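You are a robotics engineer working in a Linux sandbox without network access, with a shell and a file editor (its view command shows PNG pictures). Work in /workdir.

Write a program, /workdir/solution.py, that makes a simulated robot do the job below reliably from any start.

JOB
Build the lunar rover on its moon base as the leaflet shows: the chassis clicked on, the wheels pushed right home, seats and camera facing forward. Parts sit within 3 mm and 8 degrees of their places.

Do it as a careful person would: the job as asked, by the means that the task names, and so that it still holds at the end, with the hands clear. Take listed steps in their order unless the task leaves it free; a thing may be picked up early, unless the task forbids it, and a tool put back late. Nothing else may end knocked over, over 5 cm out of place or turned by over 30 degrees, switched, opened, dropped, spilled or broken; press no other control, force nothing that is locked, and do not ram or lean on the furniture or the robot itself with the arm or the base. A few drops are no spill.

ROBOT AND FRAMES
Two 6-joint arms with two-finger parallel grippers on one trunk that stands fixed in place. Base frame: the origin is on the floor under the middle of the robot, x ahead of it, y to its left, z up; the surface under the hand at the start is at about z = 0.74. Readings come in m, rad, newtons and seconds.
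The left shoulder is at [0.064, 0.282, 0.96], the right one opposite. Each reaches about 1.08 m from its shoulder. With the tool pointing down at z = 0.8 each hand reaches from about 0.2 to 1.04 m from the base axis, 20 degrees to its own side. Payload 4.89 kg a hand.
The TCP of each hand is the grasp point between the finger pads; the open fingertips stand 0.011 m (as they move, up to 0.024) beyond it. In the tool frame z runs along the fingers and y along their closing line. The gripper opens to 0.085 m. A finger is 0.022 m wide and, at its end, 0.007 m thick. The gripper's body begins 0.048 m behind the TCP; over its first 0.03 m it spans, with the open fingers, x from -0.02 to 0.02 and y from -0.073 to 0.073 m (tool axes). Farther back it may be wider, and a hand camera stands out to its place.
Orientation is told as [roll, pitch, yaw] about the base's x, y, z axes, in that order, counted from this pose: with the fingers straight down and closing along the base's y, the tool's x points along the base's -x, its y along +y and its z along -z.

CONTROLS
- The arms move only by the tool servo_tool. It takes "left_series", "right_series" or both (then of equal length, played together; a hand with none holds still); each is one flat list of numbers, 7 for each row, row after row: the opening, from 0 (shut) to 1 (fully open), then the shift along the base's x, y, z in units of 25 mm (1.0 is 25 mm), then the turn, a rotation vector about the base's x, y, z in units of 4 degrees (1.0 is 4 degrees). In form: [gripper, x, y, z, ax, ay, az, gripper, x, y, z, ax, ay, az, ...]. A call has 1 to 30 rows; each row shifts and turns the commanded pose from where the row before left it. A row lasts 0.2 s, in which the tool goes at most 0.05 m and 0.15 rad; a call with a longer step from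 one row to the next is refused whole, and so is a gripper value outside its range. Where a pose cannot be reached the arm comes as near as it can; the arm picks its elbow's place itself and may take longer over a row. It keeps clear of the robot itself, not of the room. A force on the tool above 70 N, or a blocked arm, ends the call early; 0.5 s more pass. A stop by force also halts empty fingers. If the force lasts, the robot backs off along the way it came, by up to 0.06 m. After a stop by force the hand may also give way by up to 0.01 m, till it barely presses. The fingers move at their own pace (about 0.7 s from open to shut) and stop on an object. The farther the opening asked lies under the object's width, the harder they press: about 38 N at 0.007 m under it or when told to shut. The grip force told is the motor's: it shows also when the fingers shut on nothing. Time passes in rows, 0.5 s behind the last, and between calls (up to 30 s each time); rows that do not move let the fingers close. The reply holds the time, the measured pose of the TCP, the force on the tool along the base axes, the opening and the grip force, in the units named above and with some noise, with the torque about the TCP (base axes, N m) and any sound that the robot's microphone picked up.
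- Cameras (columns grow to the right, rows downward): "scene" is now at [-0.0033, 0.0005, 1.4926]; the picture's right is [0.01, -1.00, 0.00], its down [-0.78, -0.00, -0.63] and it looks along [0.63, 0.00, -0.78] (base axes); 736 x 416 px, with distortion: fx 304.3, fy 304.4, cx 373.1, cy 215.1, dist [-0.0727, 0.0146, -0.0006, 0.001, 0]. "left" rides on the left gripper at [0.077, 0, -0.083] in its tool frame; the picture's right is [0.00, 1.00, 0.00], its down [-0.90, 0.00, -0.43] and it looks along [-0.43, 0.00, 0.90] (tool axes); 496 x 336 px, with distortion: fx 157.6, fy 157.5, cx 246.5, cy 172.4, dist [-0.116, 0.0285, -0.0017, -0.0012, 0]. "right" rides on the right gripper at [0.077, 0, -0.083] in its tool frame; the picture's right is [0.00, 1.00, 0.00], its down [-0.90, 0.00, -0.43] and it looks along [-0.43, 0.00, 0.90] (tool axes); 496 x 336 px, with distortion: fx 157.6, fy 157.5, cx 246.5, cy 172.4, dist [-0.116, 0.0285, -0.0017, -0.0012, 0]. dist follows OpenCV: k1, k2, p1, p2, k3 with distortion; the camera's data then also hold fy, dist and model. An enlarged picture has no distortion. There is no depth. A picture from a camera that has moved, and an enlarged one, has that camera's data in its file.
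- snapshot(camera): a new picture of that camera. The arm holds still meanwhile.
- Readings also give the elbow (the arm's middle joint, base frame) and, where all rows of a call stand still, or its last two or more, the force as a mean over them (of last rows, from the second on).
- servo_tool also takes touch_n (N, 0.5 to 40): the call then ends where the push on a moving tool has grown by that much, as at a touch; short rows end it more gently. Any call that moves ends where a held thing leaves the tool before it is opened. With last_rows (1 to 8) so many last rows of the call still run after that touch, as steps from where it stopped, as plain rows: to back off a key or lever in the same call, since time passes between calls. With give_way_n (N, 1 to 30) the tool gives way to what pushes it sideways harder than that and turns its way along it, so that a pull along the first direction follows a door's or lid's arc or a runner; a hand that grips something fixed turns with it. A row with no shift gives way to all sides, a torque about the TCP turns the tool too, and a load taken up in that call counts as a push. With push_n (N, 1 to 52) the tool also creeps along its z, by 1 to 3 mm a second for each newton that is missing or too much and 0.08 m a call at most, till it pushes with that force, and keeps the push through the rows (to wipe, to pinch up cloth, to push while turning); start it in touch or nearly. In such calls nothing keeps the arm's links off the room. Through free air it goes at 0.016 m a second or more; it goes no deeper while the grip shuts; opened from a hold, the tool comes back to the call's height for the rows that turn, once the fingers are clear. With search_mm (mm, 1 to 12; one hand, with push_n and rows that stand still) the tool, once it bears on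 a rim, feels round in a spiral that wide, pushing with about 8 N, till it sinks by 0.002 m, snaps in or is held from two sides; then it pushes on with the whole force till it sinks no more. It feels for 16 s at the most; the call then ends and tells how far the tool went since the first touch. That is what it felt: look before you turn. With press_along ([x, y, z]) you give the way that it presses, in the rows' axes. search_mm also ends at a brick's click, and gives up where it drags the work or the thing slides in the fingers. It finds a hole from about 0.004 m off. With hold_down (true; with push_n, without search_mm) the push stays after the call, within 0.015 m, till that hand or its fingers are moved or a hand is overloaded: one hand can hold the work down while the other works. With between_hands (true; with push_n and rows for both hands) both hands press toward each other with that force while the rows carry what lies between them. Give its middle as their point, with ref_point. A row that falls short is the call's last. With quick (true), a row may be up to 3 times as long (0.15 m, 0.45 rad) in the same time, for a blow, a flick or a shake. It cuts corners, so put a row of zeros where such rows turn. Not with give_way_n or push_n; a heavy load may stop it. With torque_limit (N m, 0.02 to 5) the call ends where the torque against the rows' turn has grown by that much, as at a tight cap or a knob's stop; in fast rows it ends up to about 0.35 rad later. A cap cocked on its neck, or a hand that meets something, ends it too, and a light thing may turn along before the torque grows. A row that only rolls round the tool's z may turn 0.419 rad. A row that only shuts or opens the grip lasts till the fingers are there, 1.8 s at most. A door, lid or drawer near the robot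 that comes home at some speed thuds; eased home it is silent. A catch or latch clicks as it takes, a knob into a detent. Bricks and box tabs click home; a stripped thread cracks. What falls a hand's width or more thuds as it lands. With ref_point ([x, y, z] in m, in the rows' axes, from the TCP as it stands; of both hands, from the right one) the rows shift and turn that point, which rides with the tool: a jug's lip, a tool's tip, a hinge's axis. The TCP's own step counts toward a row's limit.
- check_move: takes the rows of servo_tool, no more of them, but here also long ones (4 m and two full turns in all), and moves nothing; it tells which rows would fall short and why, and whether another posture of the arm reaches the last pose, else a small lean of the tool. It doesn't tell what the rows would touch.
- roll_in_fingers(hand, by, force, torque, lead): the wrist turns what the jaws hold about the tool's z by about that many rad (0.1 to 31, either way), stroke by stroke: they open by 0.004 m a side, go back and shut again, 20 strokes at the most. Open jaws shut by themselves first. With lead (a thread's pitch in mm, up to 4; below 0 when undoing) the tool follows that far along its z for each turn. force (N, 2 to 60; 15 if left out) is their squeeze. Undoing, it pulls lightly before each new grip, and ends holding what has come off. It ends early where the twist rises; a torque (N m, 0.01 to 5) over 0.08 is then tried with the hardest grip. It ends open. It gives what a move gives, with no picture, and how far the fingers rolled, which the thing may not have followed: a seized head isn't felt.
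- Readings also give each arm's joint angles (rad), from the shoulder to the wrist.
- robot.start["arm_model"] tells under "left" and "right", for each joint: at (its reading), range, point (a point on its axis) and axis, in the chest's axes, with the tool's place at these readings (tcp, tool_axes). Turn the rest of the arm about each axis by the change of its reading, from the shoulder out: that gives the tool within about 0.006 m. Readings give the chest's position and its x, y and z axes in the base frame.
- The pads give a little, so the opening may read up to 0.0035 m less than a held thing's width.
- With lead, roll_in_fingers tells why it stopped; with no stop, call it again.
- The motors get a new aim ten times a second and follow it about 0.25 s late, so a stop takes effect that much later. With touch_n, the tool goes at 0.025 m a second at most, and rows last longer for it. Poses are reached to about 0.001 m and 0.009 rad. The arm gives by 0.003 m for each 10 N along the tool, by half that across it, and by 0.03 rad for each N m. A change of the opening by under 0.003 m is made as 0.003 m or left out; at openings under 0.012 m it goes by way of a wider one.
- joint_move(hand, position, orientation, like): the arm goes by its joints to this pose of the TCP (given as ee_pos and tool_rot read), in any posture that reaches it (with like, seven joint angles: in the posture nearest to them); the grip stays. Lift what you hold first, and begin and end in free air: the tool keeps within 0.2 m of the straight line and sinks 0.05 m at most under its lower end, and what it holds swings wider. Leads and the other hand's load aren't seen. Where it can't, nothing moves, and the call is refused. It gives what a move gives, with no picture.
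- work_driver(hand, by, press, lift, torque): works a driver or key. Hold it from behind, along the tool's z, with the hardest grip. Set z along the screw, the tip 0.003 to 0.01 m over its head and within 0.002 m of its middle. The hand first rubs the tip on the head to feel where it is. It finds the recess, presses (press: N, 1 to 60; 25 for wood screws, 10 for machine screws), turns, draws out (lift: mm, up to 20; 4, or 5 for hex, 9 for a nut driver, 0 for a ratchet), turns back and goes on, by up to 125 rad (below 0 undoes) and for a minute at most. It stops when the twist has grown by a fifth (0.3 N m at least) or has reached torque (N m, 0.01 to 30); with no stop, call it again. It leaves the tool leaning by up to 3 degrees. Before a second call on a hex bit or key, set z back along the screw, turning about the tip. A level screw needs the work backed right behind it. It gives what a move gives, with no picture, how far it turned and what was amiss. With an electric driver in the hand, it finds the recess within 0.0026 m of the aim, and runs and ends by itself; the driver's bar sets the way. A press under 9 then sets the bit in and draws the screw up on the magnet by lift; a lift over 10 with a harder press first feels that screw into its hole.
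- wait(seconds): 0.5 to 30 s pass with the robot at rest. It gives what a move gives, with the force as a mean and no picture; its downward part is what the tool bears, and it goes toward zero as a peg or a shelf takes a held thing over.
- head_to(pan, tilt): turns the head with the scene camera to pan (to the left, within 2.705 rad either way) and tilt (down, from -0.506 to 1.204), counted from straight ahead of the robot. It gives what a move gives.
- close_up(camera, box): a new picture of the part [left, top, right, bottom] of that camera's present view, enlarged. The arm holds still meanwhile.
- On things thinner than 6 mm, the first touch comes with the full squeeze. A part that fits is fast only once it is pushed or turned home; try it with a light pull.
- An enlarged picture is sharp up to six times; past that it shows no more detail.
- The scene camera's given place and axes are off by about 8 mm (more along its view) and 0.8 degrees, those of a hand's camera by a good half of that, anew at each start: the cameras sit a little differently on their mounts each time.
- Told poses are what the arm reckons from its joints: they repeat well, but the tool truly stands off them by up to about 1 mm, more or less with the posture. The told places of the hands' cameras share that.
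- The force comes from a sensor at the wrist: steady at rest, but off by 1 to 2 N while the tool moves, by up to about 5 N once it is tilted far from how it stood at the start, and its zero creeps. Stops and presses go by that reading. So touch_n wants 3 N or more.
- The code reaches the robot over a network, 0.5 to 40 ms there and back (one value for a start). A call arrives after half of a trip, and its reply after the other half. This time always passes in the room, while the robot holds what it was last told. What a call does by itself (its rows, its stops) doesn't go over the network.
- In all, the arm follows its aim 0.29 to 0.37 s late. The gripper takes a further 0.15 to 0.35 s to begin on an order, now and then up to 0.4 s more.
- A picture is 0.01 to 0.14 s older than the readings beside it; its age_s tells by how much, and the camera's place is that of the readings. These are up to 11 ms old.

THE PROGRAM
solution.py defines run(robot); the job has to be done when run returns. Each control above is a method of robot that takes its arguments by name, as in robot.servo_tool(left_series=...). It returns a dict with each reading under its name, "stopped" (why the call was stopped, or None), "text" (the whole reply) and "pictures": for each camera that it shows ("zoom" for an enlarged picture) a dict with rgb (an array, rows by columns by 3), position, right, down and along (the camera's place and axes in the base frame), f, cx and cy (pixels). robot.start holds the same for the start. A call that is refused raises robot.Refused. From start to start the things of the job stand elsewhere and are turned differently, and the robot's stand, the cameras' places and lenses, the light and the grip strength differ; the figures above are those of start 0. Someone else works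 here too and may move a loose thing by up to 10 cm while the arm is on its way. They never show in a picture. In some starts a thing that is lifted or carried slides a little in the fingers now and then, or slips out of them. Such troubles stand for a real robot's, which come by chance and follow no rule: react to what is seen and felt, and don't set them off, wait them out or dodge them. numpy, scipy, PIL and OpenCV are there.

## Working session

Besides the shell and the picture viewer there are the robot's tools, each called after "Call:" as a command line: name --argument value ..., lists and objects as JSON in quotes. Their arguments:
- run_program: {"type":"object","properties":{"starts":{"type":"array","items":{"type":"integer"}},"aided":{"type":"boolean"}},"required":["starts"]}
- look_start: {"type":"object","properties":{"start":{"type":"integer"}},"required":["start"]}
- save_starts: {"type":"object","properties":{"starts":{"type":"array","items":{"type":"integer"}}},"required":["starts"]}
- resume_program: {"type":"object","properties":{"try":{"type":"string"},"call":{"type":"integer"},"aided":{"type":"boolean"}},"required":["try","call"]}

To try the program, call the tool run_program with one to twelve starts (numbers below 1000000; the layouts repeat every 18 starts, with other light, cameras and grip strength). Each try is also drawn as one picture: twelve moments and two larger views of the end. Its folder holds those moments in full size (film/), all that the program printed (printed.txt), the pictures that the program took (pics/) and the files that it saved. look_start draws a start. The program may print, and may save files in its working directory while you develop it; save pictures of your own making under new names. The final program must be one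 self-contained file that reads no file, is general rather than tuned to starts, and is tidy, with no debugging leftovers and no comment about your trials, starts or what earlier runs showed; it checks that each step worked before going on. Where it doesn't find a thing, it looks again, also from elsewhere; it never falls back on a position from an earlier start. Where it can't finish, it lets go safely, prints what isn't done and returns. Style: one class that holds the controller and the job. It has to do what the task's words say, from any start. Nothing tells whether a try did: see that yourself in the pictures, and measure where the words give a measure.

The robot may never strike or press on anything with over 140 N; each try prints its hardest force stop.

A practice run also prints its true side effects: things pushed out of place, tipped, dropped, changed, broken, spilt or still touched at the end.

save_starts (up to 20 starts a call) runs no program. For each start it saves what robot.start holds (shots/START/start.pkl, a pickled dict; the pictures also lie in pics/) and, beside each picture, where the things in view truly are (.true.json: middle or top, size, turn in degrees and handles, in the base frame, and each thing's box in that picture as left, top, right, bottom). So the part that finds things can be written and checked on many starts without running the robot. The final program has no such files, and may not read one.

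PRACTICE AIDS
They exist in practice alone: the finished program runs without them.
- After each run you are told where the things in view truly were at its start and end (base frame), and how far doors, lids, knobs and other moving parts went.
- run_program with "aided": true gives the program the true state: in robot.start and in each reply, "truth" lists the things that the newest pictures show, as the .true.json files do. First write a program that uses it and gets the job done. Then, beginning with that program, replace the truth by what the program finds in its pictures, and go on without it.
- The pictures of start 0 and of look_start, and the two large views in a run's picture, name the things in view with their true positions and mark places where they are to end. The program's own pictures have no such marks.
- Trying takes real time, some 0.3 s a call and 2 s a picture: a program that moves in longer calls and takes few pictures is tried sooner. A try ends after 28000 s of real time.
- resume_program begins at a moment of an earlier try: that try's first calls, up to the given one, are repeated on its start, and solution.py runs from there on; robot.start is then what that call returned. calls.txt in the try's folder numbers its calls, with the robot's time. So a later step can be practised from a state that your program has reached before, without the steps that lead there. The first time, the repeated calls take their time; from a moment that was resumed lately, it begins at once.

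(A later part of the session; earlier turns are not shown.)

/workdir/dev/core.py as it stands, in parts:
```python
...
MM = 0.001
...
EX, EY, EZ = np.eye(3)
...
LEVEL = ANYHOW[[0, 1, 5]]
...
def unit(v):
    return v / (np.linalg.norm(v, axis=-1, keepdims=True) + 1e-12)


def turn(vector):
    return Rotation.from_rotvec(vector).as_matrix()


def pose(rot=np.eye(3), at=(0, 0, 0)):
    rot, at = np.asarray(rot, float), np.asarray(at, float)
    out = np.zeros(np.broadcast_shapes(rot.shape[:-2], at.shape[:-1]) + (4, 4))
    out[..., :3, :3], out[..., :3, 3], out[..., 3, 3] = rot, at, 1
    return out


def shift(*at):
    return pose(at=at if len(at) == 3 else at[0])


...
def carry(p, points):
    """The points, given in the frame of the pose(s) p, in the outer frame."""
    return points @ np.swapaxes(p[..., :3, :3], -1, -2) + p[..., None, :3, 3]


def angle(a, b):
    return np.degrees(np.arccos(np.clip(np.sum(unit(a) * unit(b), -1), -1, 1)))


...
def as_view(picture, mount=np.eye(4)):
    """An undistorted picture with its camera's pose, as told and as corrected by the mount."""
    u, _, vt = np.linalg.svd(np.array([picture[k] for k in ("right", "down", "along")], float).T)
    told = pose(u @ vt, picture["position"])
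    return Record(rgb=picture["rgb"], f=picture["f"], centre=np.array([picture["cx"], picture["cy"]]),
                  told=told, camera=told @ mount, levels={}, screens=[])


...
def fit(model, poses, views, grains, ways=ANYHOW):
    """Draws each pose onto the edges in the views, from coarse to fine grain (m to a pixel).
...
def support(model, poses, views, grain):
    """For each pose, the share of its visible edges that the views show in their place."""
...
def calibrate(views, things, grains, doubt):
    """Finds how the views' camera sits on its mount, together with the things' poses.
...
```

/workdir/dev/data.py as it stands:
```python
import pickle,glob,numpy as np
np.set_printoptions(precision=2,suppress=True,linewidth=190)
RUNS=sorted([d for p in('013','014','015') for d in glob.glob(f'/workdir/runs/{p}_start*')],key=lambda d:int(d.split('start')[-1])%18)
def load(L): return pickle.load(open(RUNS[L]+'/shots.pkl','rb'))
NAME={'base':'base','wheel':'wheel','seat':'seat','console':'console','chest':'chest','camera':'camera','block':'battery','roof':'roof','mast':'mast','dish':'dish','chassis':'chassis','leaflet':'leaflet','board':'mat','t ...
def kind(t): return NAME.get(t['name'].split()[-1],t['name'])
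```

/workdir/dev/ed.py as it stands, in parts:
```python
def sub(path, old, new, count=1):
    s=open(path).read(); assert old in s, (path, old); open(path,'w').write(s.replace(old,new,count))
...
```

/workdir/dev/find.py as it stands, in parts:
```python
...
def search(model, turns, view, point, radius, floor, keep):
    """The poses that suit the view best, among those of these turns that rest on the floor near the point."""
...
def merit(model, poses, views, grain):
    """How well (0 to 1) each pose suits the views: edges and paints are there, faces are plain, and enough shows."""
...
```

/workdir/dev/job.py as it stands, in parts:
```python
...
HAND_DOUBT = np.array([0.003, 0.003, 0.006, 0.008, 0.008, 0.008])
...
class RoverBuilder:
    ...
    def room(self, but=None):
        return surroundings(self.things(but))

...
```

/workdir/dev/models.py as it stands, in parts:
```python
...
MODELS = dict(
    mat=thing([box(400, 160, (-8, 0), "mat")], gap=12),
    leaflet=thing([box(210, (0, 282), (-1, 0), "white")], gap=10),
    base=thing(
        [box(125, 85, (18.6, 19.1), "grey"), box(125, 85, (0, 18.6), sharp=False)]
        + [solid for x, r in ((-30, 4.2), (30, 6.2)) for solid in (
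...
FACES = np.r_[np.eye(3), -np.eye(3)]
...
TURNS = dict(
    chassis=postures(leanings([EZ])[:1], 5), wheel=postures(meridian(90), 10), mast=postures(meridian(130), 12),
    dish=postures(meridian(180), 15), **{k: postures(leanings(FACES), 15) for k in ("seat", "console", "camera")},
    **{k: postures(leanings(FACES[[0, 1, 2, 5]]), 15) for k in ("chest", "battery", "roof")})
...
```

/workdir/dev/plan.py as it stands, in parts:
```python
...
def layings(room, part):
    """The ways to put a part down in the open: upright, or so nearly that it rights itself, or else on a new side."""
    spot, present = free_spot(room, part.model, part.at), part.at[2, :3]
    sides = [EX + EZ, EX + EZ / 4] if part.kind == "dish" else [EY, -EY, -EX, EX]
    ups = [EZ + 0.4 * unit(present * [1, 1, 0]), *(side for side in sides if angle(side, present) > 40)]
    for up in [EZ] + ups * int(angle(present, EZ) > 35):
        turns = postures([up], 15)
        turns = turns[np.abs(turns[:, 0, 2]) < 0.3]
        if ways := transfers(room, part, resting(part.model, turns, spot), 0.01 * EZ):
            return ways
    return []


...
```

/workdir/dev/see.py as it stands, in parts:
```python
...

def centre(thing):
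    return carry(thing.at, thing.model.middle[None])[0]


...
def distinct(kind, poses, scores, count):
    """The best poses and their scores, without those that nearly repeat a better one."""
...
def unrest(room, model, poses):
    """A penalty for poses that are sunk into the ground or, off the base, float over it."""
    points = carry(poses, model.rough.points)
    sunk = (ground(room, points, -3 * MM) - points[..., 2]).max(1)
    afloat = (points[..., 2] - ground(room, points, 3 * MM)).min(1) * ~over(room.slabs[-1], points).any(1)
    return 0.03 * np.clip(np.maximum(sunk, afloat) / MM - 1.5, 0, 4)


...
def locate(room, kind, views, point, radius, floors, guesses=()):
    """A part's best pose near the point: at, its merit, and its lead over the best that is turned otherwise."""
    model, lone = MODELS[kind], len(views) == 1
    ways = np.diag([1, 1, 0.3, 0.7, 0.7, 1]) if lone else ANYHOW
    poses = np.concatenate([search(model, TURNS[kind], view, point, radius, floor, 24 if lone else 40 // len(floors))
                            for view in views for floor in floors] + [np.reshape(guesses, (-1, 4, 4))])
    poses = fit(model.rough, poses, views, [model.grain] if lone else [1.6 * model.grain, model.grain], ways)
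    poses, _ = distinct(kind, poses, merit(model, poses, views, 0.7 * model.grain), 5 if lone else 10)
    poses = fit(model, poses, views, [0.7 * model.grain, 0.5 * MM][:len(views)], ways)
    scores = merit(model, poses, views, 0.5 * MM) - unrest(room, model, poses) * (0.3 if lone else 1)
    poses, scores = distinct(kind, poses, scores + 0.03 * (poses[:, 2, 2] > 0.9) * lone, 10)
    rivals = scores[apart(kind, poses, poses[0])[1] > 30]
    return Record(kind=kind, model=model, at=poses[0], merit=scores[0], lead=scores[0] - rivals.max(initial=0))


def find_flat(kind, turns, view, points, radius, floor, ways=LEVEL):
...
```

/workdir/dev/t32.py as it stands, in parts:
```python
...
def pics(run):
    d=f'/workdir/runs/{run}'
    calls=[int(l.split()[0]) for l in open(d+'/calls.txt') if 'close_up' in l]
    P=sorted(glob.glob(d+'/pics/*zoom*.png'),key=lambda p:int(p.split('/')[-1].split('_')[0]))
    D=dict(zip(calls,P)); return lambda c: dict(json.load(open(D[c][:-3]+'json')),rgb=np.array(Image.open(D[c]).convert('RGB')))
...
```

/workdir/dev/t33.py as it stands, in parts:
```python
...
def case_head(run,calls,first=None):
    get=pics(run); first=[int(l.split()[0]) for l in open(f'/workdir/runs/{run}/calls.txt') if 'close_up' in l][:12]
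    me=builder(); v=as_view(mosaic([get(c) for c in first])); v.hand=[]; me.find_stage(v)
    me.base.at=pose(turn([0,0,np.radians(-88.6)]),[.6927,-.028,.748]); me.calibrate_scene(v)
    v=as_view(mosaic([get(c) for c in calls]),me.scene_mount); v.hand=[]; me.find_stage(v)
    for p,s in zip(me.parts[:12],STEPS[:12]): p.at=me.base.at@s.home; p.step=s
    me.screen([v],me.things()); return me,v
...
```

```bash
cd /workdir/dev; cat rv.py scenes.py t7.py t31.py; ls /tmp/sc /tmp/first | head -150 | tr '\n' ' '; nproc; ls ../runs | tr '\n' ' '
```

```text
"""helpers to replay recorded hand views"""
from job import *
import pickle,glob
from mont import mont
def load(run):
    d=glob.glob(f'/workdir/runs/{run}*')[0]
    return pickle.load(open(d+'/views.pkl','rb'))
def view(v):
    w=Record(rgb=v['rgb'],f=v['f'],centre=v['centre'],told=v['told'],camera=v['camera'],levels={},screens=[],tool=v['tool'])
    w.hand=[(Record(hulls=[planes(s) for s in fingers(v['opening'])],solids=[]),v['tool'])]
    w.screens=list(w.hand)
    return w
def overlay(v,items=None,scale=2,extra=()):
    w=view(v)
    im=cv2.resize(np.ascontiguousarray(w.rgb),None,fx=scale,fy=scale,interpolation=cv2.INTER_CUBIC)
    if items is None:
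        items=[(MODELS[k],at) for k,at,_ in v['things'] if k not in('mat','leaflet')]
        if v['load']: items.append((MODELS[v['load']],v['tool']@v['held']))
    for i,(model,T) in enumerate(items):
        if not shows(w,carry(T,model.rough.points)).any(): continue
        w.screens=w.hand+[x for j,x in enumerate(items) if j!=i and shows(w,carry(x[1],x[0].rough.points)).any()]
        f=match_edges(model,T[None],level(w,T[:3,3],0),2.5)
        for uv,wt,s,m in zip(f.uv[0],f.weight[0],f.sure[0],f.miss[0]):
            if wt>0:
                p=((uv+0.5)*scale-0.5)*16
                cv2.circle(im,(int(p[0]),int(p[1])),16,(0,255,0) if s>0.4 and abs(m)<1.5 else (255,0,255),-1,cv2.LINE_AA,4)
    cv2.putText(im,str(v['call']),(5,20),0,0.7,(255,255,0),2)
    return im
if __name__=='__main__':
    import sys
    V={v['call']:v for v in load(sys.argv[1])}
    calls=[int(c) for c in sys.argv[2].split(',')]
    sc=float(sys.argv[3]) if len(sys.argv)>3 else 1.5
    mont([overlay(V[c],scale=sc) for c in calls],2 if sc>1 else 3,'/tmp/o.png')
"""collect scene mosaics (+ calibrated mount, truth) of real runs and of the 18-layout dataset -> /tmp/sc/NAME.pkl"""
from job import *
import pickle,glob,json,os,sys
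from PIL import Image
from data import kind
os.makedirs('/tmp/sc',exist_ok=True)
class Fake:
    def __init__(s): s.start=pickle.load(open('/workdir/shots/0/start.pkl','rb'))
def builder(): return RoverBuilder(Fake())
def store(name,pic,tr,base=None):
    me=builder(); v=as_view(pic); v.hand=[]
    assert me.find_stage(v),name
    if base is None:
        t=next(t for t in tr if kind(t)=='base'); base=pose(turn([0,0,np.radians(t['yaw'])]),np.array(t['centre'])-[0,0,.024])
    me.base.at=base; me.calibrate_scene(v)
    pickle.dump((pic,me.scene_mount,base,tr),open(f'/tmp/sc/{name}.pkl','wb')); print(name,end=' ',flush=True)
if __name__=='__main__':
    for L in range(18):
        if not os.path.exists(f'/tmp/sc/L{L}.pkl'): store(f'L{L}',*pickle.load(open(f'/tmp/mosaic{L}.pkl','rb')))
    for d in sorted(glob.glob('/workdir/runs/0*')):
        n=os.path.basename(d)
        if int(n[:3])<18 or n[:3] in('020','021') or os.path.exists(f'/tmp/sc/{n}.pkl') or not os.path.exists(d+'/views.pkl'): continue
        V=pickle.load(open(d+'/views.pkl','rb'))
        tiles=[dict(json.load(open(j)),rgb=np.array(Image.open(j[:-4]+'png').convert('RGB'))) for j in sorted(glob.glob(d+'/pics/*_zoom.json'))[:12]]
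        v=next(v for v in V if len(v['things'])>5)
        tr={}
        for u in V[:12]:
            for t in u['truth'] or []: tr.setdefault((t['name'],*np.round(np.array(t['centre'][:2])*50)),t)
        L=int(n.split('start')[1])%18
        store(n,mosaic(tiles),pickle.load(open(f'/tmp/mosaic{L}.pkl','rb'))[1],next(a for k,a,_ in v['things'] if k=='base'))
from t2 import *
M=pickle.load(open('/tmp/mounts.pkl','rb'))
def floor(mat,p,margin=0): return np.where(near(mat,margin)(p.reshape(-1,3)),.748,.740).reshape(p.shape[:-1])
def unrest(m,P,mat):
    p=carry(P,m.rough.points)
    sunk=(floor(mat,p,-.003)-p[...,2]).max(1); afloat=(p[...,2]-floor(mat,p,.003)).min(1)
    return np.clip(np.maximum(sunk,afloat)/MM-1.5,0,4)*.03
def apart(k,A,B):
    if k=='wheel': return 90-abs(90-angle(A[...,:3,2],B[:3,2]))
    z=angle(A[...,:3,2],B[:3,2])
    if k in('mast','dish'): return z
    x=angle(A[...,:3,0],B[:3,0])
    return np.maximum(z,np.minimum(x,180-x) if k in('chest','battery','roof') else x)
def locate(k,V,p,mat):
    m=MODELS[k]; fl=float(floor(mat,p,0))
    P=np.concatenate([search(m,TURNS[k],v,p,.02,fl-.002,40) for v in V])
    P=fit(m.rough,P,V,[1.6*m.grain,m.grain]); s=merit(m,P,V,m.grain*.7)
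    def best(P,s,n):
        out=[]
        for i in np.argsort(-s):
            if all(apart(k,P[i],P[j])>10 or np.linalg.norm((P[i]-P[j])[:3,3])>.002 for j in out): out.append(i)
            if len(out)==n: break
        return P[out],s[out]
    P,s=best(P,s,10)
    P=fit(m,P,V,[m.grain*.7,.0005]); s=merit(m,P,V,.0005)-unrest(m,P,mat)
    P,s=best(P,s,10); other=s[apart(k,P,P[0])>30]
    return P[0],s[0],s[0]-other.max(initial=0)
if __name__=='__main__':
  out={}
  for L in map(int,sys.argv[1:]):
    sh=load(L); tr=sh[0]['truth']; mat,found=pickle.load(open(f'/tmp/found{L}.pkl','rb')); line=f'{L} '; t0=time.time()
    for i,t in enumerate(tr):
        k=kind(t); S=[s for s in sh if s['tag'].endswith(f':{i}')]
        if not S or not any(u['name']==t['name'] and np.linalg.norm(np.subtract(u['centre'],t['centre']))<.003 for u in S[1]['truth']): continue
        V=[as_view(s,M[L,s['cam']]) for s in S[:2]]; m=MODELS[k]
        c=min([carry(P,m.middle[None])[0] for n,P in found if n==k],key=lambda c:np.linalg.norm(c-t['centre']))
        P,s,gap=locate(k,V,c,mat); out[L,i]=(k,P,s,gap)
        from col import MID
        d=(carry(P,np.array([MID[k]])*MM)[0]-t['centre'])*1e3; tilt=angle(P[:3,2],EZ)
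        e=apart(k,P,truepose(t)) if t['tilt']<1 or k=='wheel' else abs(tilt-t['tilt'])
        if s<.7 or gap<.06 or e>2.5 or np.abs(d).max()>1.5: line+=f"| {k} {s:.2f} g{gap:.2f} d{np.round(d,1)} e{e:.0f} T{t['tilt']} "
    print(line,round(time.time()-t0),flush=True)
    pickle.dump({k:v for k,v in out.items() if k[0]==L},open(f'/tmp/loc{L}.pkl','wb'))
"""every resting posture of every part, in the open: can it be built within a few moves?"""
from rv import *
from scipy.spatial import ConvexHull
import sys
np.set_printoptions(precision=2,suppress=True)
def mass_centre(m):
    lo,hi=m.points.min(0),m.points.max(0); g=np.stack(np.meshgrid(*[np.arange(a+.0005,b,.001) for a,b in zip(lo,hi)]),-1).reshape(-1,3)
    return g[inside(m.hulls,g)].mean(0)
def rests(m,c):
    P=np.concatenate([corners(s) for s in m.solids]); H=ConvexHull(P); out=[]
    for e in H.equations:
        n=e[:3]; foot=c-n*(n@c+e[3])
        if (H.equations[:,:3]@foot+H.equations[:,3]<2e-5).all() and not any(angle(-n,o)<3 or m.round and abs(angle(-n,EZ)-angle(o,EZ))<3 for o in out): out.append(-n)
    return out
def tumble(m,c,up):
    P=np.concatenate([corners(s) for s in m.solids])-c
    for _ in range(1500):
        p=P[(P@up).argmin()]; g=-(p-up*(p@up)); up=unit(up-.004*unit(g))
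    return up
V=load('027_start140'); v=V[-1]; T=[Record(kind=k,model=MODELS[k],at=a,woodwork=np.zeros((0,3))) for k,a,_ in v['things']]
for step in STEPS[4:]:
    if step.name=='left seat': continue
    kind=step.kind; m=MODELS[kind]; c=mass_centre(m); home=T[1].at@step.home
    built=[Record(kind=s.kind,model=MODELS[s.kind],at=T[1].at@s.home) for s in STEPS[:STEPS.index(step)]]
    room=surroundings(T[:3]+built)
    for up in rests(m,c):
        res=[]
        for yaw in (0,3,6,9):
            at=resting(m,postures([up],30)[[yaw]],np.array([.55,.27,.748]))[0]; part=Record(kind=kind,model=m,at=at,tried=[]); s=''
            for k in range(5):
                w=transfers(room,part,equals(kind,home),-(step.depth+5*MM)*(T[1].at[:3,:3]@step.way))
                if w and (w[0].cost<6 or k): s+='ok'; break
                l=layings(room,part)
                if not l: s+='ok*' if w else 'STUCK'; break
                g=l[0].goal; u=tumble(m,c,g[2,:3]); rot=g[:3,:3]@turn(unit(np.cross(u,g[2,:3]))*np.radians(angle(u,g[2,:3]))); part.at=resting(m,rot[None],np.r_[g[:2,3],.748])[0]; s+=f'T{angle(u,EZ):.0f}>'
            res.append(s)
        print(kind,up,f'T{angle(up,EZ):.0f}',res,flush=True)
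/tmp/first: 018_start0.pkl 018_start1.pkl 018_start3.pkl 019_start0.pkl 019_start2.pkl 019_start3.pkl 019_start4.pkl 019_start5.pkl 019_start6.pkl 022_start79.pkl 022_start80.pkl 022_start81.pkl 022_start82.pkl 022_start83.pkl 022_start84.pkl 022_start85.pkl 022_start86.pkl 022_start87.pkl 022_start88.pkl 022_start89.pkl 022_start90.pkl 024_start103.pkl 024_start107.pkl 024_start108.pkl 024_start97.pkl 024_start98.pkl 024_start99.pkl 025_start109.pkl 025_start110.pkl 025_start111.pkl 025_start112.pkl 025_start113.pkl 025_start114.pkl 026_start118.pkl 026_start119.pkl 026_start120.pkl 026_start122.pkl 026_start123.pkl 026_start124.pkl 027_start136.pkl 027_start137.pkl 027_start138.pkl 027_start140.pkl 027_start141.pkl 027_start142.pkl 028_start144.pkl 028_start146.pkl 028_start147.pkl 028_start149.pkl 028_start151.pkl 028_start153.pkl 029_start162.pkl 029_start164.pkl 029_start165.pkl 029_start167.pkl 029_start170.pkl 029_start175.pkl 034_start2016.pkl 034_start2019.pkl 034_start2023.pkl 034_start2025.pkl 034_start2027.pkl 034_start2033.pkl L0.pkl L1.pkl L10.pkl L11.pkl L12.pkl L13.pkl L14.pkl L15.pkl L16.pkl L17.pkl L2.pkl L3.pkl L4.pkl L5.pkl L6.pkl L7.pkl L8.pkl L9.pkl  /tmp/sc: 018_start0.pkl 018_start1.pkl 018_start3.pkl 019_start0.pkl 019_start2.pkl 019_start3.pkl 019_start4.pkl 019_start5.pkl 019_start6.pkl L0.pkl L1.pkl L10.pkl L11.pkl L12.pkl L13.pkl L14.pkl L15.pkl L16.pkl L17.pkl L2.pkl L3.pkl L4.pkl L5.pkl L6.pkl L7.pkl L8.pkl L9.pkl 2
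001_start0 004_start0 005_start0 006_start0 007_start0 008_start0 009_start0 010_start0 011_start0 012_start0 013_start3 013_start7 013_start8 014_start54 014_start55 014_start56 014_start58 014_start59 014_start60 014_start63 014_start64 014_start65 014_start66 014_start67 014_start68 015_start69 015_start70 015_start71 016_start0 017_start0 018_start0 018_start1 018_start3 019_start0 019_start2 019_start3 019_start4 019_start5 019_start6 020_start6 021_start6 022_start79 022_start80 022_start81 022_start82 022_start83 022_start84 022_start85 022_start86 022_start87 022_start88 022_start89 022_start90 023_start84 024_start103 024_start107 024_start108 024_start97 024_start98 024_start99 025_start109 025_start110 025_start111 025_start112 025_start113 025_start114 026_start118 026_start119 026_start120 026_start122 026_start123 026_start124 027_start136 027_start137 027_start138 027_start140 027_start141 027_start142 028_start144 028_start146 028_start147 028_start149 028_start151 028_start153 029_start162 029_start164 029_start165 029_start167 029_start170 029_start175 030_start175 031_start120 032_start120 033_start175 034_start2016 034_start2019 034_start2023 034_start2025 034_start2027 034_start2033 
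```

```bash
cd /workdir/dev; cat > /tmp/e.py <<'P'
from ed import *
sub('plan.py','''    ups = [EZ + 0.4 * unit(present * [1, 1, 0]), *(side for side in sides if angle(side, present) > 40)]
''','''    lean, model = unit(present * [1, 1, 0]), part.model
    foot = np.max((model.middle - model.points[model.points[:, 2] < MM]) @ lean)
    ups = [EZ + min(0.4, 0.6 * foot / model.middle[2]) * lean, *(side for side in sides if angle(side, present) > 40)]
''')
P
PYTHONPATH=.:$PYTHONPATH python /tmp/e.py; cat ed.py; PYTHONPATH=.:$PYTHONPATH timeout 560 python t31.py
```

```text
def sub(path, old, new, count=1):
    s=open(path).read(); assert old in s, (path, old); open(path,'w').write(s.replace(old,new,count))
def between(path, start, end, new):
    s=open(path).read(); a=s.index(start); b=s.index(end,a); open(path,'w').write(s[:a]+new+s[b:])
wheel [-0.5  -0.87  0.  ] T90 ['ok', 'ok', 'ok', 'ok']
wheel [ 0. -0. -1.] T180 ['T0>ok', 'T0>ok', 'T0>ok', 'T0>ok']
wheel [ 0. -0.  1.] T0 ['T0>ok', 'T0>ok', 'T0>ok', 'T0>ok']
seat [0. 0. 1.] T0 ['ok', 'ok', 'ok', 'ok']
seat [-0.  1.  0.] T90 ['T0>ok', 'T0>ok', 'T0>ok', 'T0>ok']
seat [-1.  0.  0.] T90 ['T0>ok', 'T0>ok', 'T0>ok', 'T0>ok']
seat [-0. -1.  0.] T90 ['T0>ok', 'T0>ok', 'T0>ok', 'T0>ok']
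seat [ 0.82  0.   -0.58] T125 ['T0>ok', 'STUCK', 'STUCK', 'T0>ok']
console [1. 0. 0.] T90 ['T0>ok', 'T0>ok', 'T0>ok', 'T0>ok']
console [0. 1. 0.] T90 ['T0>ok', 'T0>ok', 'ok', 'ok']
console [ 0.  0. -1.] T180 ['T73>ok', 'T73>ok', 'T73>ok', 'T73>ok']
console [-0. -1. -0.] T90 ['ok', 'ok', 'ok', 'ok']
console [-0. -0.  1.] T0 ['ok', 'ok', 'ok', 'ok']
console [-0.96 -0.    0.29] T73 ['ok', 'ok', 'ok', 'ok']
console [-0.55 -0.83  0.  ] T90 ['T0>ok', 'T0>ok', 'T0>ok', 'T0>ok']
console [-0.55  0.83  0.  ] T90 ['T0>ok', 'T0>ok', 'T0>ok', 'T0>ok']
chest [0. 0. 1.] T0 ['ok', 'ok', 'ok', 'ok']
chest [-0.  1. -0.] T90 ['T0>ok', 'T0>ok', 'T0>ok', 'T0>ok']
chest [-1.  0.  0.] T90 ['T0>ok', 'ok', 'ok', 'T0>ok']
chest [1. 0. 0.] T90 ['ok', 'T0>ok', 'T0>ok', 'ok']
chest [-0. -1.  0.] T90 ['T0>ok', 'T0>ok', 'T0>ok', 'T0>ok']
chest [ 0.  0. -1.] T180 ['T90>T0>ok', 'T90>T0>ok', 'T90>T0>ok', 'T90>T0>ok']
camera [ 0.  0. -1.] T180 ['T83>ok', 'T83>ok', 'T83>ok', 'T83>ok']
camera [0. 0. 1.] T0 ['ok', 'ok', 'ok', 'ok']
camera [0. 1. 0.] T90 ['T0>ok', 'T0>ok', 'T0>ok', 'T0>ok']
camera [ 0. -1.  0.] T90 ['T0>ok', 'T0>ok', 'T0>ok', 'T0>ok']
camera [-0.99 -0.    0.13] T83 ['ok', 'ok', 'ok', 'ok']
camera [ 0.83 -0.    0.55] T56 ['ok', 'ok', 'ok', 'ok']
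battery [0. 0. 1.] T0 ['ok', 'ok', 'ok', 'ok']
battery [-0.  1. -0.] T90 ['T0>ok', 'T0>ok', 'T0>ok', 'T0>ok']
battery [-0.    0.5  -0.87] T150 ['T90>T0>ok', 'T90>T0>ok', 'T90>T0>ok', 'T90>T0>ok']
battery [-1.  0.  0.] T90 ['T0>ok', 'T0>ok', 'T0>ok', 'T0>ok']
battery [-0. -1.  0.] T90 ['T0>ok', 'T0>ok', 'T0>ok', 'T0>ok']
battery [1. 0. 0.] T90 ['T0>ok', 'T0>ok', 'T0>ok', 'T0>ok']
battery [ 0.5   0.   -0.87] T150 ['T90>T0>ok', 'T90>T0>ok', 'T90>T0>ok', 'T90>T0>ok']
battery [-0.5   0.   -0.87] T150 ['T90>T0>ok', 'T90>T0>ok', 'T90>T0>ok', 'T90>T0>ok']
battery [ 0.   -0.5  -0.87] T150 ['T90>T0>ok', 'T90>T0>ok', 'T90>T0>ok', 'T90>T0>ok']
battery [-0. -0. -1.] T180 ['T90>T0>ok', 'T90>T0>ok', 'T90>T0>ok', 'T90>T0>ok']
roof [-0. -0.  1.] T0 ['ok', 'ok', 'ok', 'ok']
roof [-0. -0. -1.] T180 ['T0>ok', 'T0>ok', 'T0>ok', 'T0>ok']
mast [ 0.86  0.5  -0.08] T95 ['T0>ok', 'T0>ok', 'T0>ok', 'T0>ok']
mast [-0. -0.  1.] T0 ['ok', 'ok', 'ok', 'ok']
mast [ 0. -0. -1.] T180 ['T94>ok', 'T94>ok', 'T94>ok', 'T94>ok']
dish [-0.64 -0.37  0.67] T48 ['ok', 'ok', 'ok', 'ok']
dish [ 0. -0.  1.] T0 ['ok', 'ok', 'ok', 'ok']
dish [-0.87  0.5   0.  ] T90 ['ok', 'ok', 'ok', 'ok']
dish [ 0.2  -0.12 -0.97] T167 ['T48>ok', 'T48>ok', 'T48>ok', 'T48>ok']
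dish [-0.  0. -1.] T180 ['T48>ok', 'T48>ok', 'T48>ok', 'T48>ok']/workdir/dev/plan.py:218: RuntimeWarning: divide by zero encountered in scalar divide
  ups = [EZ + min(0.4, 0.6 * foot / model.middle[2]) * lean, *(side for side in sides if angle(side, present) > 40)]
```

```bash
cd /workdir/dev; cat > /tmp/e.py <<'P'
from ed import *
sub('plan.py','''    lean, model = unit(present * [1, 1, 0]), part.model
    foot = np.max((model.middle - model.points[model.points[:, 2] < MM]) @ lean)
    ups = [EZ + min(0.4, 0.6 * foot / model.middle[2]) * lean, *(side for side in sides if angle(side, present) > 40)]
''','''    lean, body = unit(present * [1, 1, 0]), part.model.points.mean(0) - part.model.points
    tipping = np.max(body[body[:, 2] > body[:, 2].max() - MM] @ lean) / body[:, 2].max()
    ups = [EZ + min(0.4, 0.6 * tipping) * lean, *(side for side in sides if angle(side, present) > 40)]
''')
sub('see.py','''    poses = fit(model, poses, views, [0.7 * model.grain, 0.5 * MM][:len(views)], ways)
    scores = merit(model, poses, views, 0.5 * MM) - unrest(room, model, poses) * (0.3 if lone else 1)
''','''    poses = fit(model, poses, views, [0.7 * model.grain, 0.5 * MM][:len(views)], ways)
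    scores = merit(model, poses, views, 0.5 * MM) - unrest(room, model, poses) * (0.3 if lone else 1)
    if not lone and scores.max() < 0.65:
        jogged = shift(JOGS)[:, None] @ distinct(kind, poses, scores, 2)[0]
        poses = np.r_[poses, fit(model, jogged, views, [0.5 * MM])]
        scores = merit(model, poses, views, 0.5 * MM) - unrest(room, model, poses)
''')
sub('see.py','''def centre(thing):''','''JOGS = 2.5 * MM * np.r_[FACES, list(itertools.product((-0.7, 0.7), repeat=3))]


def centre(thing):''')
P
PYTHONPATH=.:$PYTHONPATH python /tmp/e.py; PYTHONPATH=.:$PYTHONPATH timeout 560 python t31.py | grep -n -e STUCK -e mast -e wheel -e Warn;  PYTHONPATH=.:$PYTHONPATH timeout 560 python t32.py;  PYTHONPATH=.:$PYTHONPATH timeout 560 python t33.py
```

```text
1:wheel [-0.5  -0.87  0.  ] T90 ['ok', 'ok', 'ok', 'ok']
2:wheel [ 0. -0. -1.] T180 ['T0>ok', 'T0>ok', 'T0>ok', 'T0>ok']
3:wheel [ 0. -0.  1.] T0 ['T0>ok', 'T0>ok', 'T0>ok', 'T0>ok']
41:mast [ 0.86  0.5  -0.08] T95 ['T0>ok', 'T0>ok', 'T0>ok', 'T0>ok']
42:mast [-0. -0.  1.] T0 ['ok', 'ok', 'ok', 'ok']
43:mast [ 0. -0. -1.] T180 ['T94>ok', 'T94>ok', 'T94>ok', 'T94>ok']
32 [[ 0.675 -0.493  0.784]
 [ 0.7   -0.236  0.784]
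 [ 0.438  0.2    0.784]
 [ 0.438  0.234  0.784]
 [ 0.714  0.416  0.784]
 [ 0.476 -0.309  0.784]
 [ 0.532 -0.375  0.784]
 [ 0.476 -0.279  0.784]] 1 0.03364673837522316
0.3554893080057276 [ 0.728 -0.236  0.757] 97.85358272717671
0.3554893080057276 [ 0.728 -0.236  0.757] 97.85358272717671
[61.64 67.32 70.31] [184.518 181.887 166.05 ]
0.02 [ 0.711 -0.254  0.783] 0.43877264357450496 [ 0.733 -0.231  0.758] 98.89237836976493
0.02 [ 0.733 -0.229  0.756] 0.4388577343836736 [ 0.733 -0.231  0.758] 98.70072710179096
0.04 [ 0.711 -0.254  0.783] 0.4280215544590858 [ 0.732 -0.23   0.759] 97.37773468764748
0.04 [ 0.733 -0.229  0.756] 0.43894601528895766 [ 0.733 -0.231  0.758] 98.68940598779615
[0.423] [0.355] [0.] [0.468] [0.439]
0.5954614925382753 [ 0.661 -0.308  0.757] [0.683]
034_start2025 0.35517856846082535 [ 0.728 -0.236  0.757] (array([0.379, 0.373, 0.371, 0.368, 0.367, 0.367]), array([ 0.731, -0.236,  0.757]), np.float64(96.20972225922348))
028_start153 0.5826410316378117 [ 0.667 -0.31   0.756] (array([0.633, 0.629, 0.629, 0.628, 0.628, 0.627]), array([ 0.667, -0.31 ,  0.756]), np.float64(95.51162752722381))
0.5954614925382753 [ 0.661 -0.308  0.757] (array([0.606, 0.599, 0.592, 0.59 , 0.588, 0.525]), array([ 0.661, -0.308,  0.757]), np.float64(94.53536611799579))
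```

View /tmp/o.png

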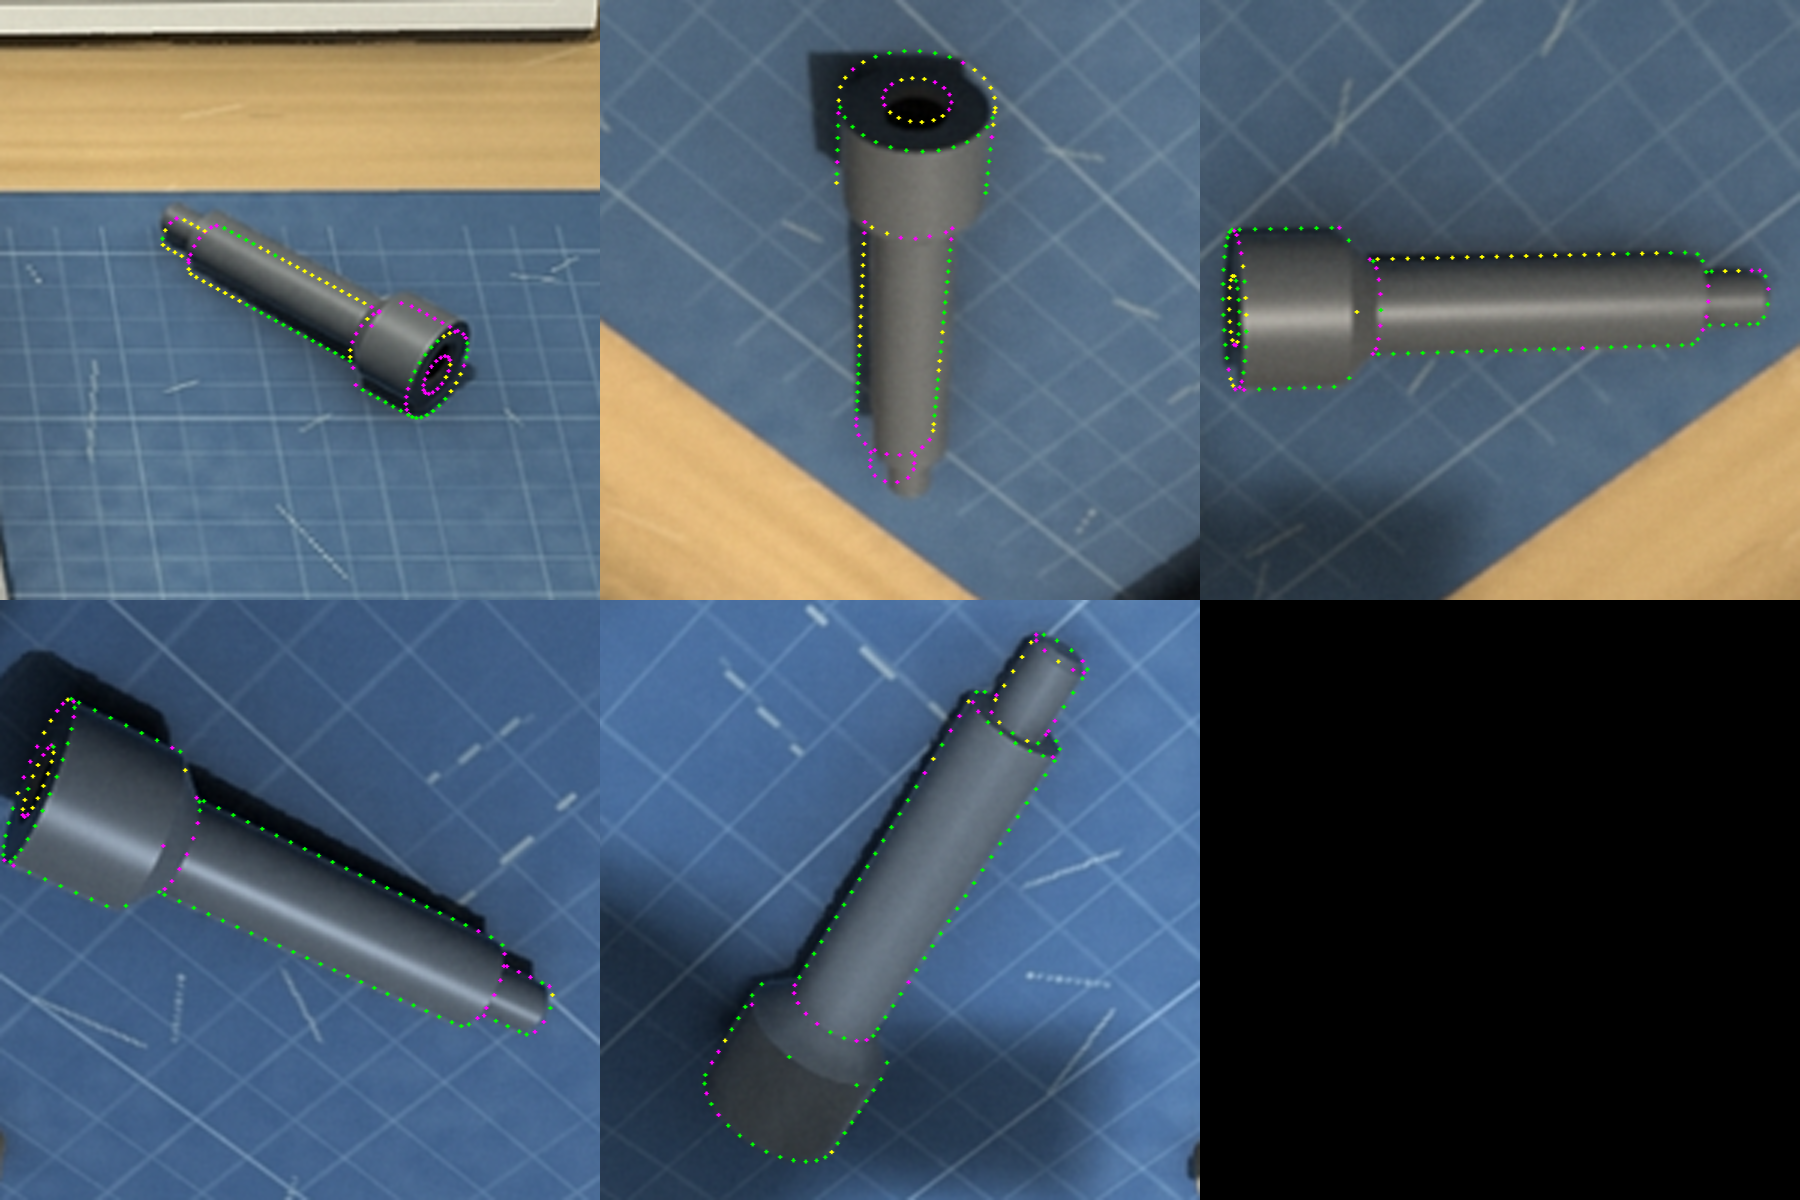

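```bash
cd /workdir/runs/034_start2025; cat printed.txt | head -30; grep close_up calls.txt | sed -n 13,26p | cut -c1-150; sed -n 465,500p calls.txt | cut -c1-120
```

```text
Setback: the left hand can't get a view of [0.59 0.61 0.76]
Setback: the left hand can't get a view of [0.59 0.61 0.76]
Setback: the left hand can't get a view of [0.54 0.62 0.75]
Setback: the left hand can't get a view of [0.59 0.61 0.76]
Setback: the left hand can't get a view of [0.59 0.61 0.74]
Setback: the left hand can't get a view of [0.59 0.61 0.74]
Setback: the left hand can't get a view of [0.45 0.6  0.78]
Setback: the left hand can't get a view of [0.59 0.61 0.76]
Not done: mast, dish
18 16.4 s close_up
21 21.3 s close_up
23 25.2 s close_up
25 29.3 s close_up
26 29.4 s close_up
29 40.1 s close_up
32 45.0 s close_up
34 48.9 s close_up
36 53.0 s close_up
37 53.1 s close_up
43 84.2 s close_up
45 88.5 s close_up
47 96.5 s close_up
49 100.8 s close_up
465 809.5 s servo_tool
466 813.2 s servo_tool
467 814.2 s servo_tool
468 814.2 s close_up
469 815.3 s servo_tool
470 819.0 s servo_tool
471 820.0 s servo_tool
472 821.4 s servo_tool
473 821.4 s close_up
474 822.9 s servo_tool
475 827.9 s servo_tool
476 831.7 s servo_tool
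477 832.9 s servo_tool
478 834.1 s servo_tool
479 837.0 s servo_tool
480 837.0 s close_up
481 841.3 s servo_tool
482 841.3 s close_up
483 846.6 s servo_tool
484 847.6 s head_to
485 847.6 s close_up
486 847.7 s close_up
487 847.7 s close_up
488 847.8 s close_up
489 847.8 s close_up
490 847.9 s close_up
491 847.9 s close_up
492 847.9 s close_up
493 848.0 s close_up
494 848.0 s close_up
495 848.0 s close_up
496 848.1 s close_up
497 874.5 s servo_tool
498 875.5 s servo_tool
499 876.5 s servo_tool
500 876.6 s close_up
```

```bash
cd /workdir/dev; cat > t36.py <<'P'
from t33 import *
def hand_mount(run,calls,base):
    get=pics(run); views=[as_view(get(c)) for c in calls]
    mount,(at,)=calibrate(views,[(MODELS['base'],base,LEVEL)],[3*MM,1.5*MM,0],HAND_DOUBT)
    return mount,at,support(MODELS['base'],at,views,0)
if __name__=='__main__':
    run='034_start2025'; base=pose(turn([0,0,np.radians(-88.6)]),[.6927,-.028,.748])
    mount,at,s=hand_mount(run,(29,32,34,36),base); print(mount[:3,3],at[:3,3],s)
    me,v=case_head(run,range(485,497)); room=me.room(); get=pics(run); M=MODELS['mast']
    hv=[as_view(get(c),mount) for c in (480,482)]
    for p in ([.711,-.254,.783],[.733,-.229,.756]):
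        f=locate(room,'mast',hv,np.array(p),.02,[.746]); print(f.merit,centre(f),angle(f.at[:3,2],EZ),f.lead)
    G=np.array([(x,y,0) for x in range(-12,13) for y in range(-12,13)])*MM
    P=shift(G)@f.at; s=merit(M,P,[v],.5*MM); print(s.max(),G[s.argmax()],support(M,P[s.argmax()],[v],.5*MM))
    P=fit(M,P[s.argmax()],[v],[.5*MM],np.diag([1,1,.3,.7,.7,1])); print(merit(M,P,[v],.5*MM),support(M,P,[v],.5*MM))
    S=search(M,TURNS['mast'],v,centre(f),.02,.748,24); print(carry(S,M.middle[None])[:6,0],angle(S[:6,:3,2],EZ),merit(M,S,[v],.7*M.grain).round(2))
    pickle.dump((f.at,mount),open('/tmp/m2025.pkl','wb'))
P
PYTHONPATH=.:$PYTHONPATH timeout 560 python t36.py
```

```text
[ 0.    -0.    -0.005] [ 0.693 -0.028  0.748] [0.837]
0.46876944101881735 [ 0.732 -0.229  0.757] 95.40594336221939 0.46876944101881735
0.4811855062444684 [ 0.732 -0.229  0.757] 95.28949246498433 0.18694610869485306
0.40728255632565497 [ 0.    -0.008  0.   ] [0.443]
[0.441] [0.49]
[[ 0.733 -0.237  0.758]
 [ 0.73  -0.239  0.758]
 [ 0.73  -0.236  0.758]
 [ 0.714 -0.233  0.774]
 [ 0.708 -0.233  0.778]
 [ 0.712 -0.231  0.778]] [ 90. 100. 100.  60.  50.  50.] [0.33 0.34 0.33 0.31 0.29 0.31 0.3  0.29 0.32 0.31 0.29 0.31 0.33 0.3  0.3  0.27 0.28 0.26 0.25 0.24 0.22 0.25 0.28 0.26]
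```

```bash
cd /workdir/dev; cat debug.py; grep -h -i "examine" ../runs/02[4-9]*/printed.txt | head -5; grep -h -i "examine" ../runs/02[2-9]*/printed.txt | grep mast | cut -c1-170 | sort -k5 | head -90
```

```text
from job import *
import pickle, time, traceback, resource
np.set_printoptions(precision=2, suppress=True, linewidth=200)
_LOG = open('log.txt', 'w'); _T0 = time.time(); _VIEWS = []; _ME = []
def log(*a): print(f'{time.time()-_T0:4.0f} #{_CALLS[0]:3d}', *a, file=_LOG, flush=True)
_CALLS = [0]; _TRUTH = [None]
class _Robot:
    def __init__(s, r): s.r = r; s.start = r.start; s.Refused = r.Refused
    def __getattr__(s, n):
        def f(**k):
            out = getattr(s.r, n)(**k); _CALLS[0] += 1
            if out.get('truth'): _TRUTH[0] = out['truth']
            extra = [l for l in out['text'].split('\n') if n == 'servo_tool' and l and not l.startswith(('t:', 'left_', 'right_', 'chest', 'head', 'left joints', 'right joints', 'truth'))]
            if extra and not (len(extra) == 1 and 'changed by as much' in extra[0]): log('   >', str(extra)[:330])
            return out
        return f
def _wrap(owner, name, after):
    fn = getattr(owner, name) if owner else globals()[name]
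    def w(*a, **k):
        t = time.time(); r = fn(*a, **k); after(r, time.time() - t, *a, **k); return r
    setattr(owner, name, w) if owner else globals().__setitem__(name, w)
_KIND = dict(block='battery')
_MID = dict(seat=[0,0,19.5],console=[4,0,15],camera=[-6.5,0,19],chest=[0,0,10],battery=[0,0,15],roof=[0,0,7],mast=[0,0,36],dish=[0,0,15.5],wheel=[0,0,0],chassis=[0,0,12],base=[0,0,24])
def _err(kind, at):
    c = carry(at, np.array([_MID[kind]]) * MM)[0]
    ts = [t for t in _TRUTH[0] or [] if _KIND.get(t['name'].split()[-1], t['name'].split()[-1]) == kind]
    return f"err {np.round(min([(c - t['centre']) * 1e3 for t in ts], key=np.linalg.norm), 1)}" if ts else ''
def _name(model): return next((k for k in MODELS if MODELS[k] is model), 'rover')
B = RoverBuilder
_wrap(None, 'locate', lambda r, dt, room, kind, views, *a: len(views) > 1 and log(f' locate {kind} n{len(views)} m{r.merit:.2f} lead{r.lead:.2f} T{angle(r.at[:3,2],EZ):.0f}', centre(r) * 1e3, _err(kind, r.at), f'{dt:.1f}s'))
_wrap(None, 'find_flat', lambda r, dt, kind, *a: log(f' flat {kind} {r[1]:.2f}', r[0][:3, 3] * 1e3))
_wrap(None, 'transfers', lambda r, dt, room, part, *a: log(f' plan {part.kind}', f"side{r[0].side} ax{r[0].axis} c{r[0].cost:.1f} tilt {angle(r[0].pick[:3,2],-EZ):.0f}/{angle((r[0].goal@inv(r[0].held))[:3,2],-EZ):.0f}" if r else 'NONE', f'{dt:.1f}s'))
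_SUP = []
_wrap(None, 'support', lambda r, dt, m, p, *a: _SUP.append((float(r.max()), np.reshape(p, (-1, 4, 4))[r.argmax()])) or _SUP.__delitem__(slice(0, -4)))
def _inh(r, dt, model, at, view):
    tool = view.tool
    if r is None: return log(' in_fingers NONE', _SUP[-1][0])
    c = lambda P: carry(inv(tool) @ P, model.middle[None])[0] * 1e3
    sc = _LAST[0]
    log(f' held d{np.round(c(r)-c(at),1)} r{np.degrees(tool[:3,1] @ differences(at,r)[1]):.1f} sup {sc[0]:.2f}/{sc[1:6].max():.2f}/{sc[6:].max():.2f}', _err(_name(model), r))
_LAST = [None]
_wrap(None, 'support', lambda r, dt, *a: _LAST.__setitem__(0, r))
_wrap(None, 'realign', lambda r, dt, model, at, view, up=1: up != 1 and log(f' realign d{np.round((r[0]-at)[:3,3]*1e3,1)} s{r[1]:.2f}', _err(_name(model), r[0])))
_wrap(None, 'in_fingers', _inh)
_wrap(B, 'sight_rover', lambda r, dt, s, v, p: log(f' rover d{np.round((carry(_SUP[-1][1],p[None])[0]-p)*1e3,1)[:2]} yaw{np.degrees(_SUP[-1][1][1,0]):.2f} sup {_SUP[-1][0]:.2f}', _err('base', s.base.at)))
_FIT = [None]
_wrap(None, 'fit', lambda r, dt, *a: _FIT.__setitem__(0, r[0]))
_wrap(B, 'in_place', lambda r, dt, s, part, step, v: (len(v) == 1 or not r) and log(f" in_place {step.name} n{len(v)} {r}", _LAST[0]))
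_wrap(B, 'calibrate_hand', lambda r, dt, s, h: log('calib', h.name, h.mount[:3, 3] * 1e3, _err('base', s.base.at)))
_wrap(B, 'spot', lambda r, dt, s, v, n, reg: log('spot', n, f'{dt:.0f}s', ' '.join(f"{p.kind}{'' if p.at is None else np.round(centre(p)[:2]*1e3).astype(int)}" for p in s.parts if not p.step), 'mem', resource.getrusage(0).ru_maxrss // 1000))
_wrap(B, 'take', lambda r, dt, s, part, way: log(f" took {part.kind} w{s.now[s.hands[way.side].name+'_width']*1e3:.1f} f{s.now[s.hands[way.side].name+'_finger_force']}"))
def _play(r, dt, s, hand, poses, **o):
    if o and (r or 'push_n' in o):
        rel = (inv(s.base.at) @ s.tool(hand) @ (hand.held if hand.load else shift(0, 0, fingertip(hand.opening))))[:3, 3] * 1e3 - [0, 0, 40]
        log('  contact', *o.values(), np.round(rel, 1), 'F', np.round(s.base.at[:3, :3].T @ s.now[hand.name + '_ft_force'], 1))
_wrap(B, 'play', _play)
_b = B.build
def _build(s, step): log('STEP', step.name); return _b(s, step)
B.build = _build
_w = B.work
def _work(s):
    try: return _w(s)
    except Exception as e: log('SETBACK', repr(e), 'sup', _SUP and _SUP[-1][0], [f.name for f in traceback.extract_tb(e.__traceback__) if not f.name.startswith(('_', 'w'))]); raise
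B.work = _work
_wrap(B, 'snap', lambda v, dt, s, hand, *a: _VIEWS.append(dict(call=_CALLS[0], rgb=v.rgb, f=v.f, centre=v.centre, told=v.told, camera=v.camera, tool=v.tool, opening=hand.opening, side=hand.side,
      held=hand.held if hand.load else None, load=hand.load and hand.load.kind, truth=_TRUTH[0], things=[(t.kind, t.at, bool(getattr(t, 'step', 0))) for t in s.things()])))
def run(robot):
    me = RoverBuilder(_Robot(robot))
    try: me.run()
    finally:
        log('END', [s.name for s in me.open_steps()], 't', me.now['t']); pickle.dump(_VIEWS, open('views.pkl', 'wb'))
_wrap(None, 'nudges', lambda r, dt, room, part: log(' plan nudge', f'SETBACK-like nudge side{r[0].side} tilt 0/0 {r[0].slide * 1e3} {r[0].on_top}' if r else 'NONE', f'{dt:.1f}s'))
_MER = [None]
_wrap(None, 'merit', lambda r, dt, *a: _MER.__setitem__(0, r))
_wrap(B, 'still_there', lambda r, dt, s, t, v: (t.kind == 'base' or not r) and log(f' still {t.kind} {r}', _MER[0][:1]))
```

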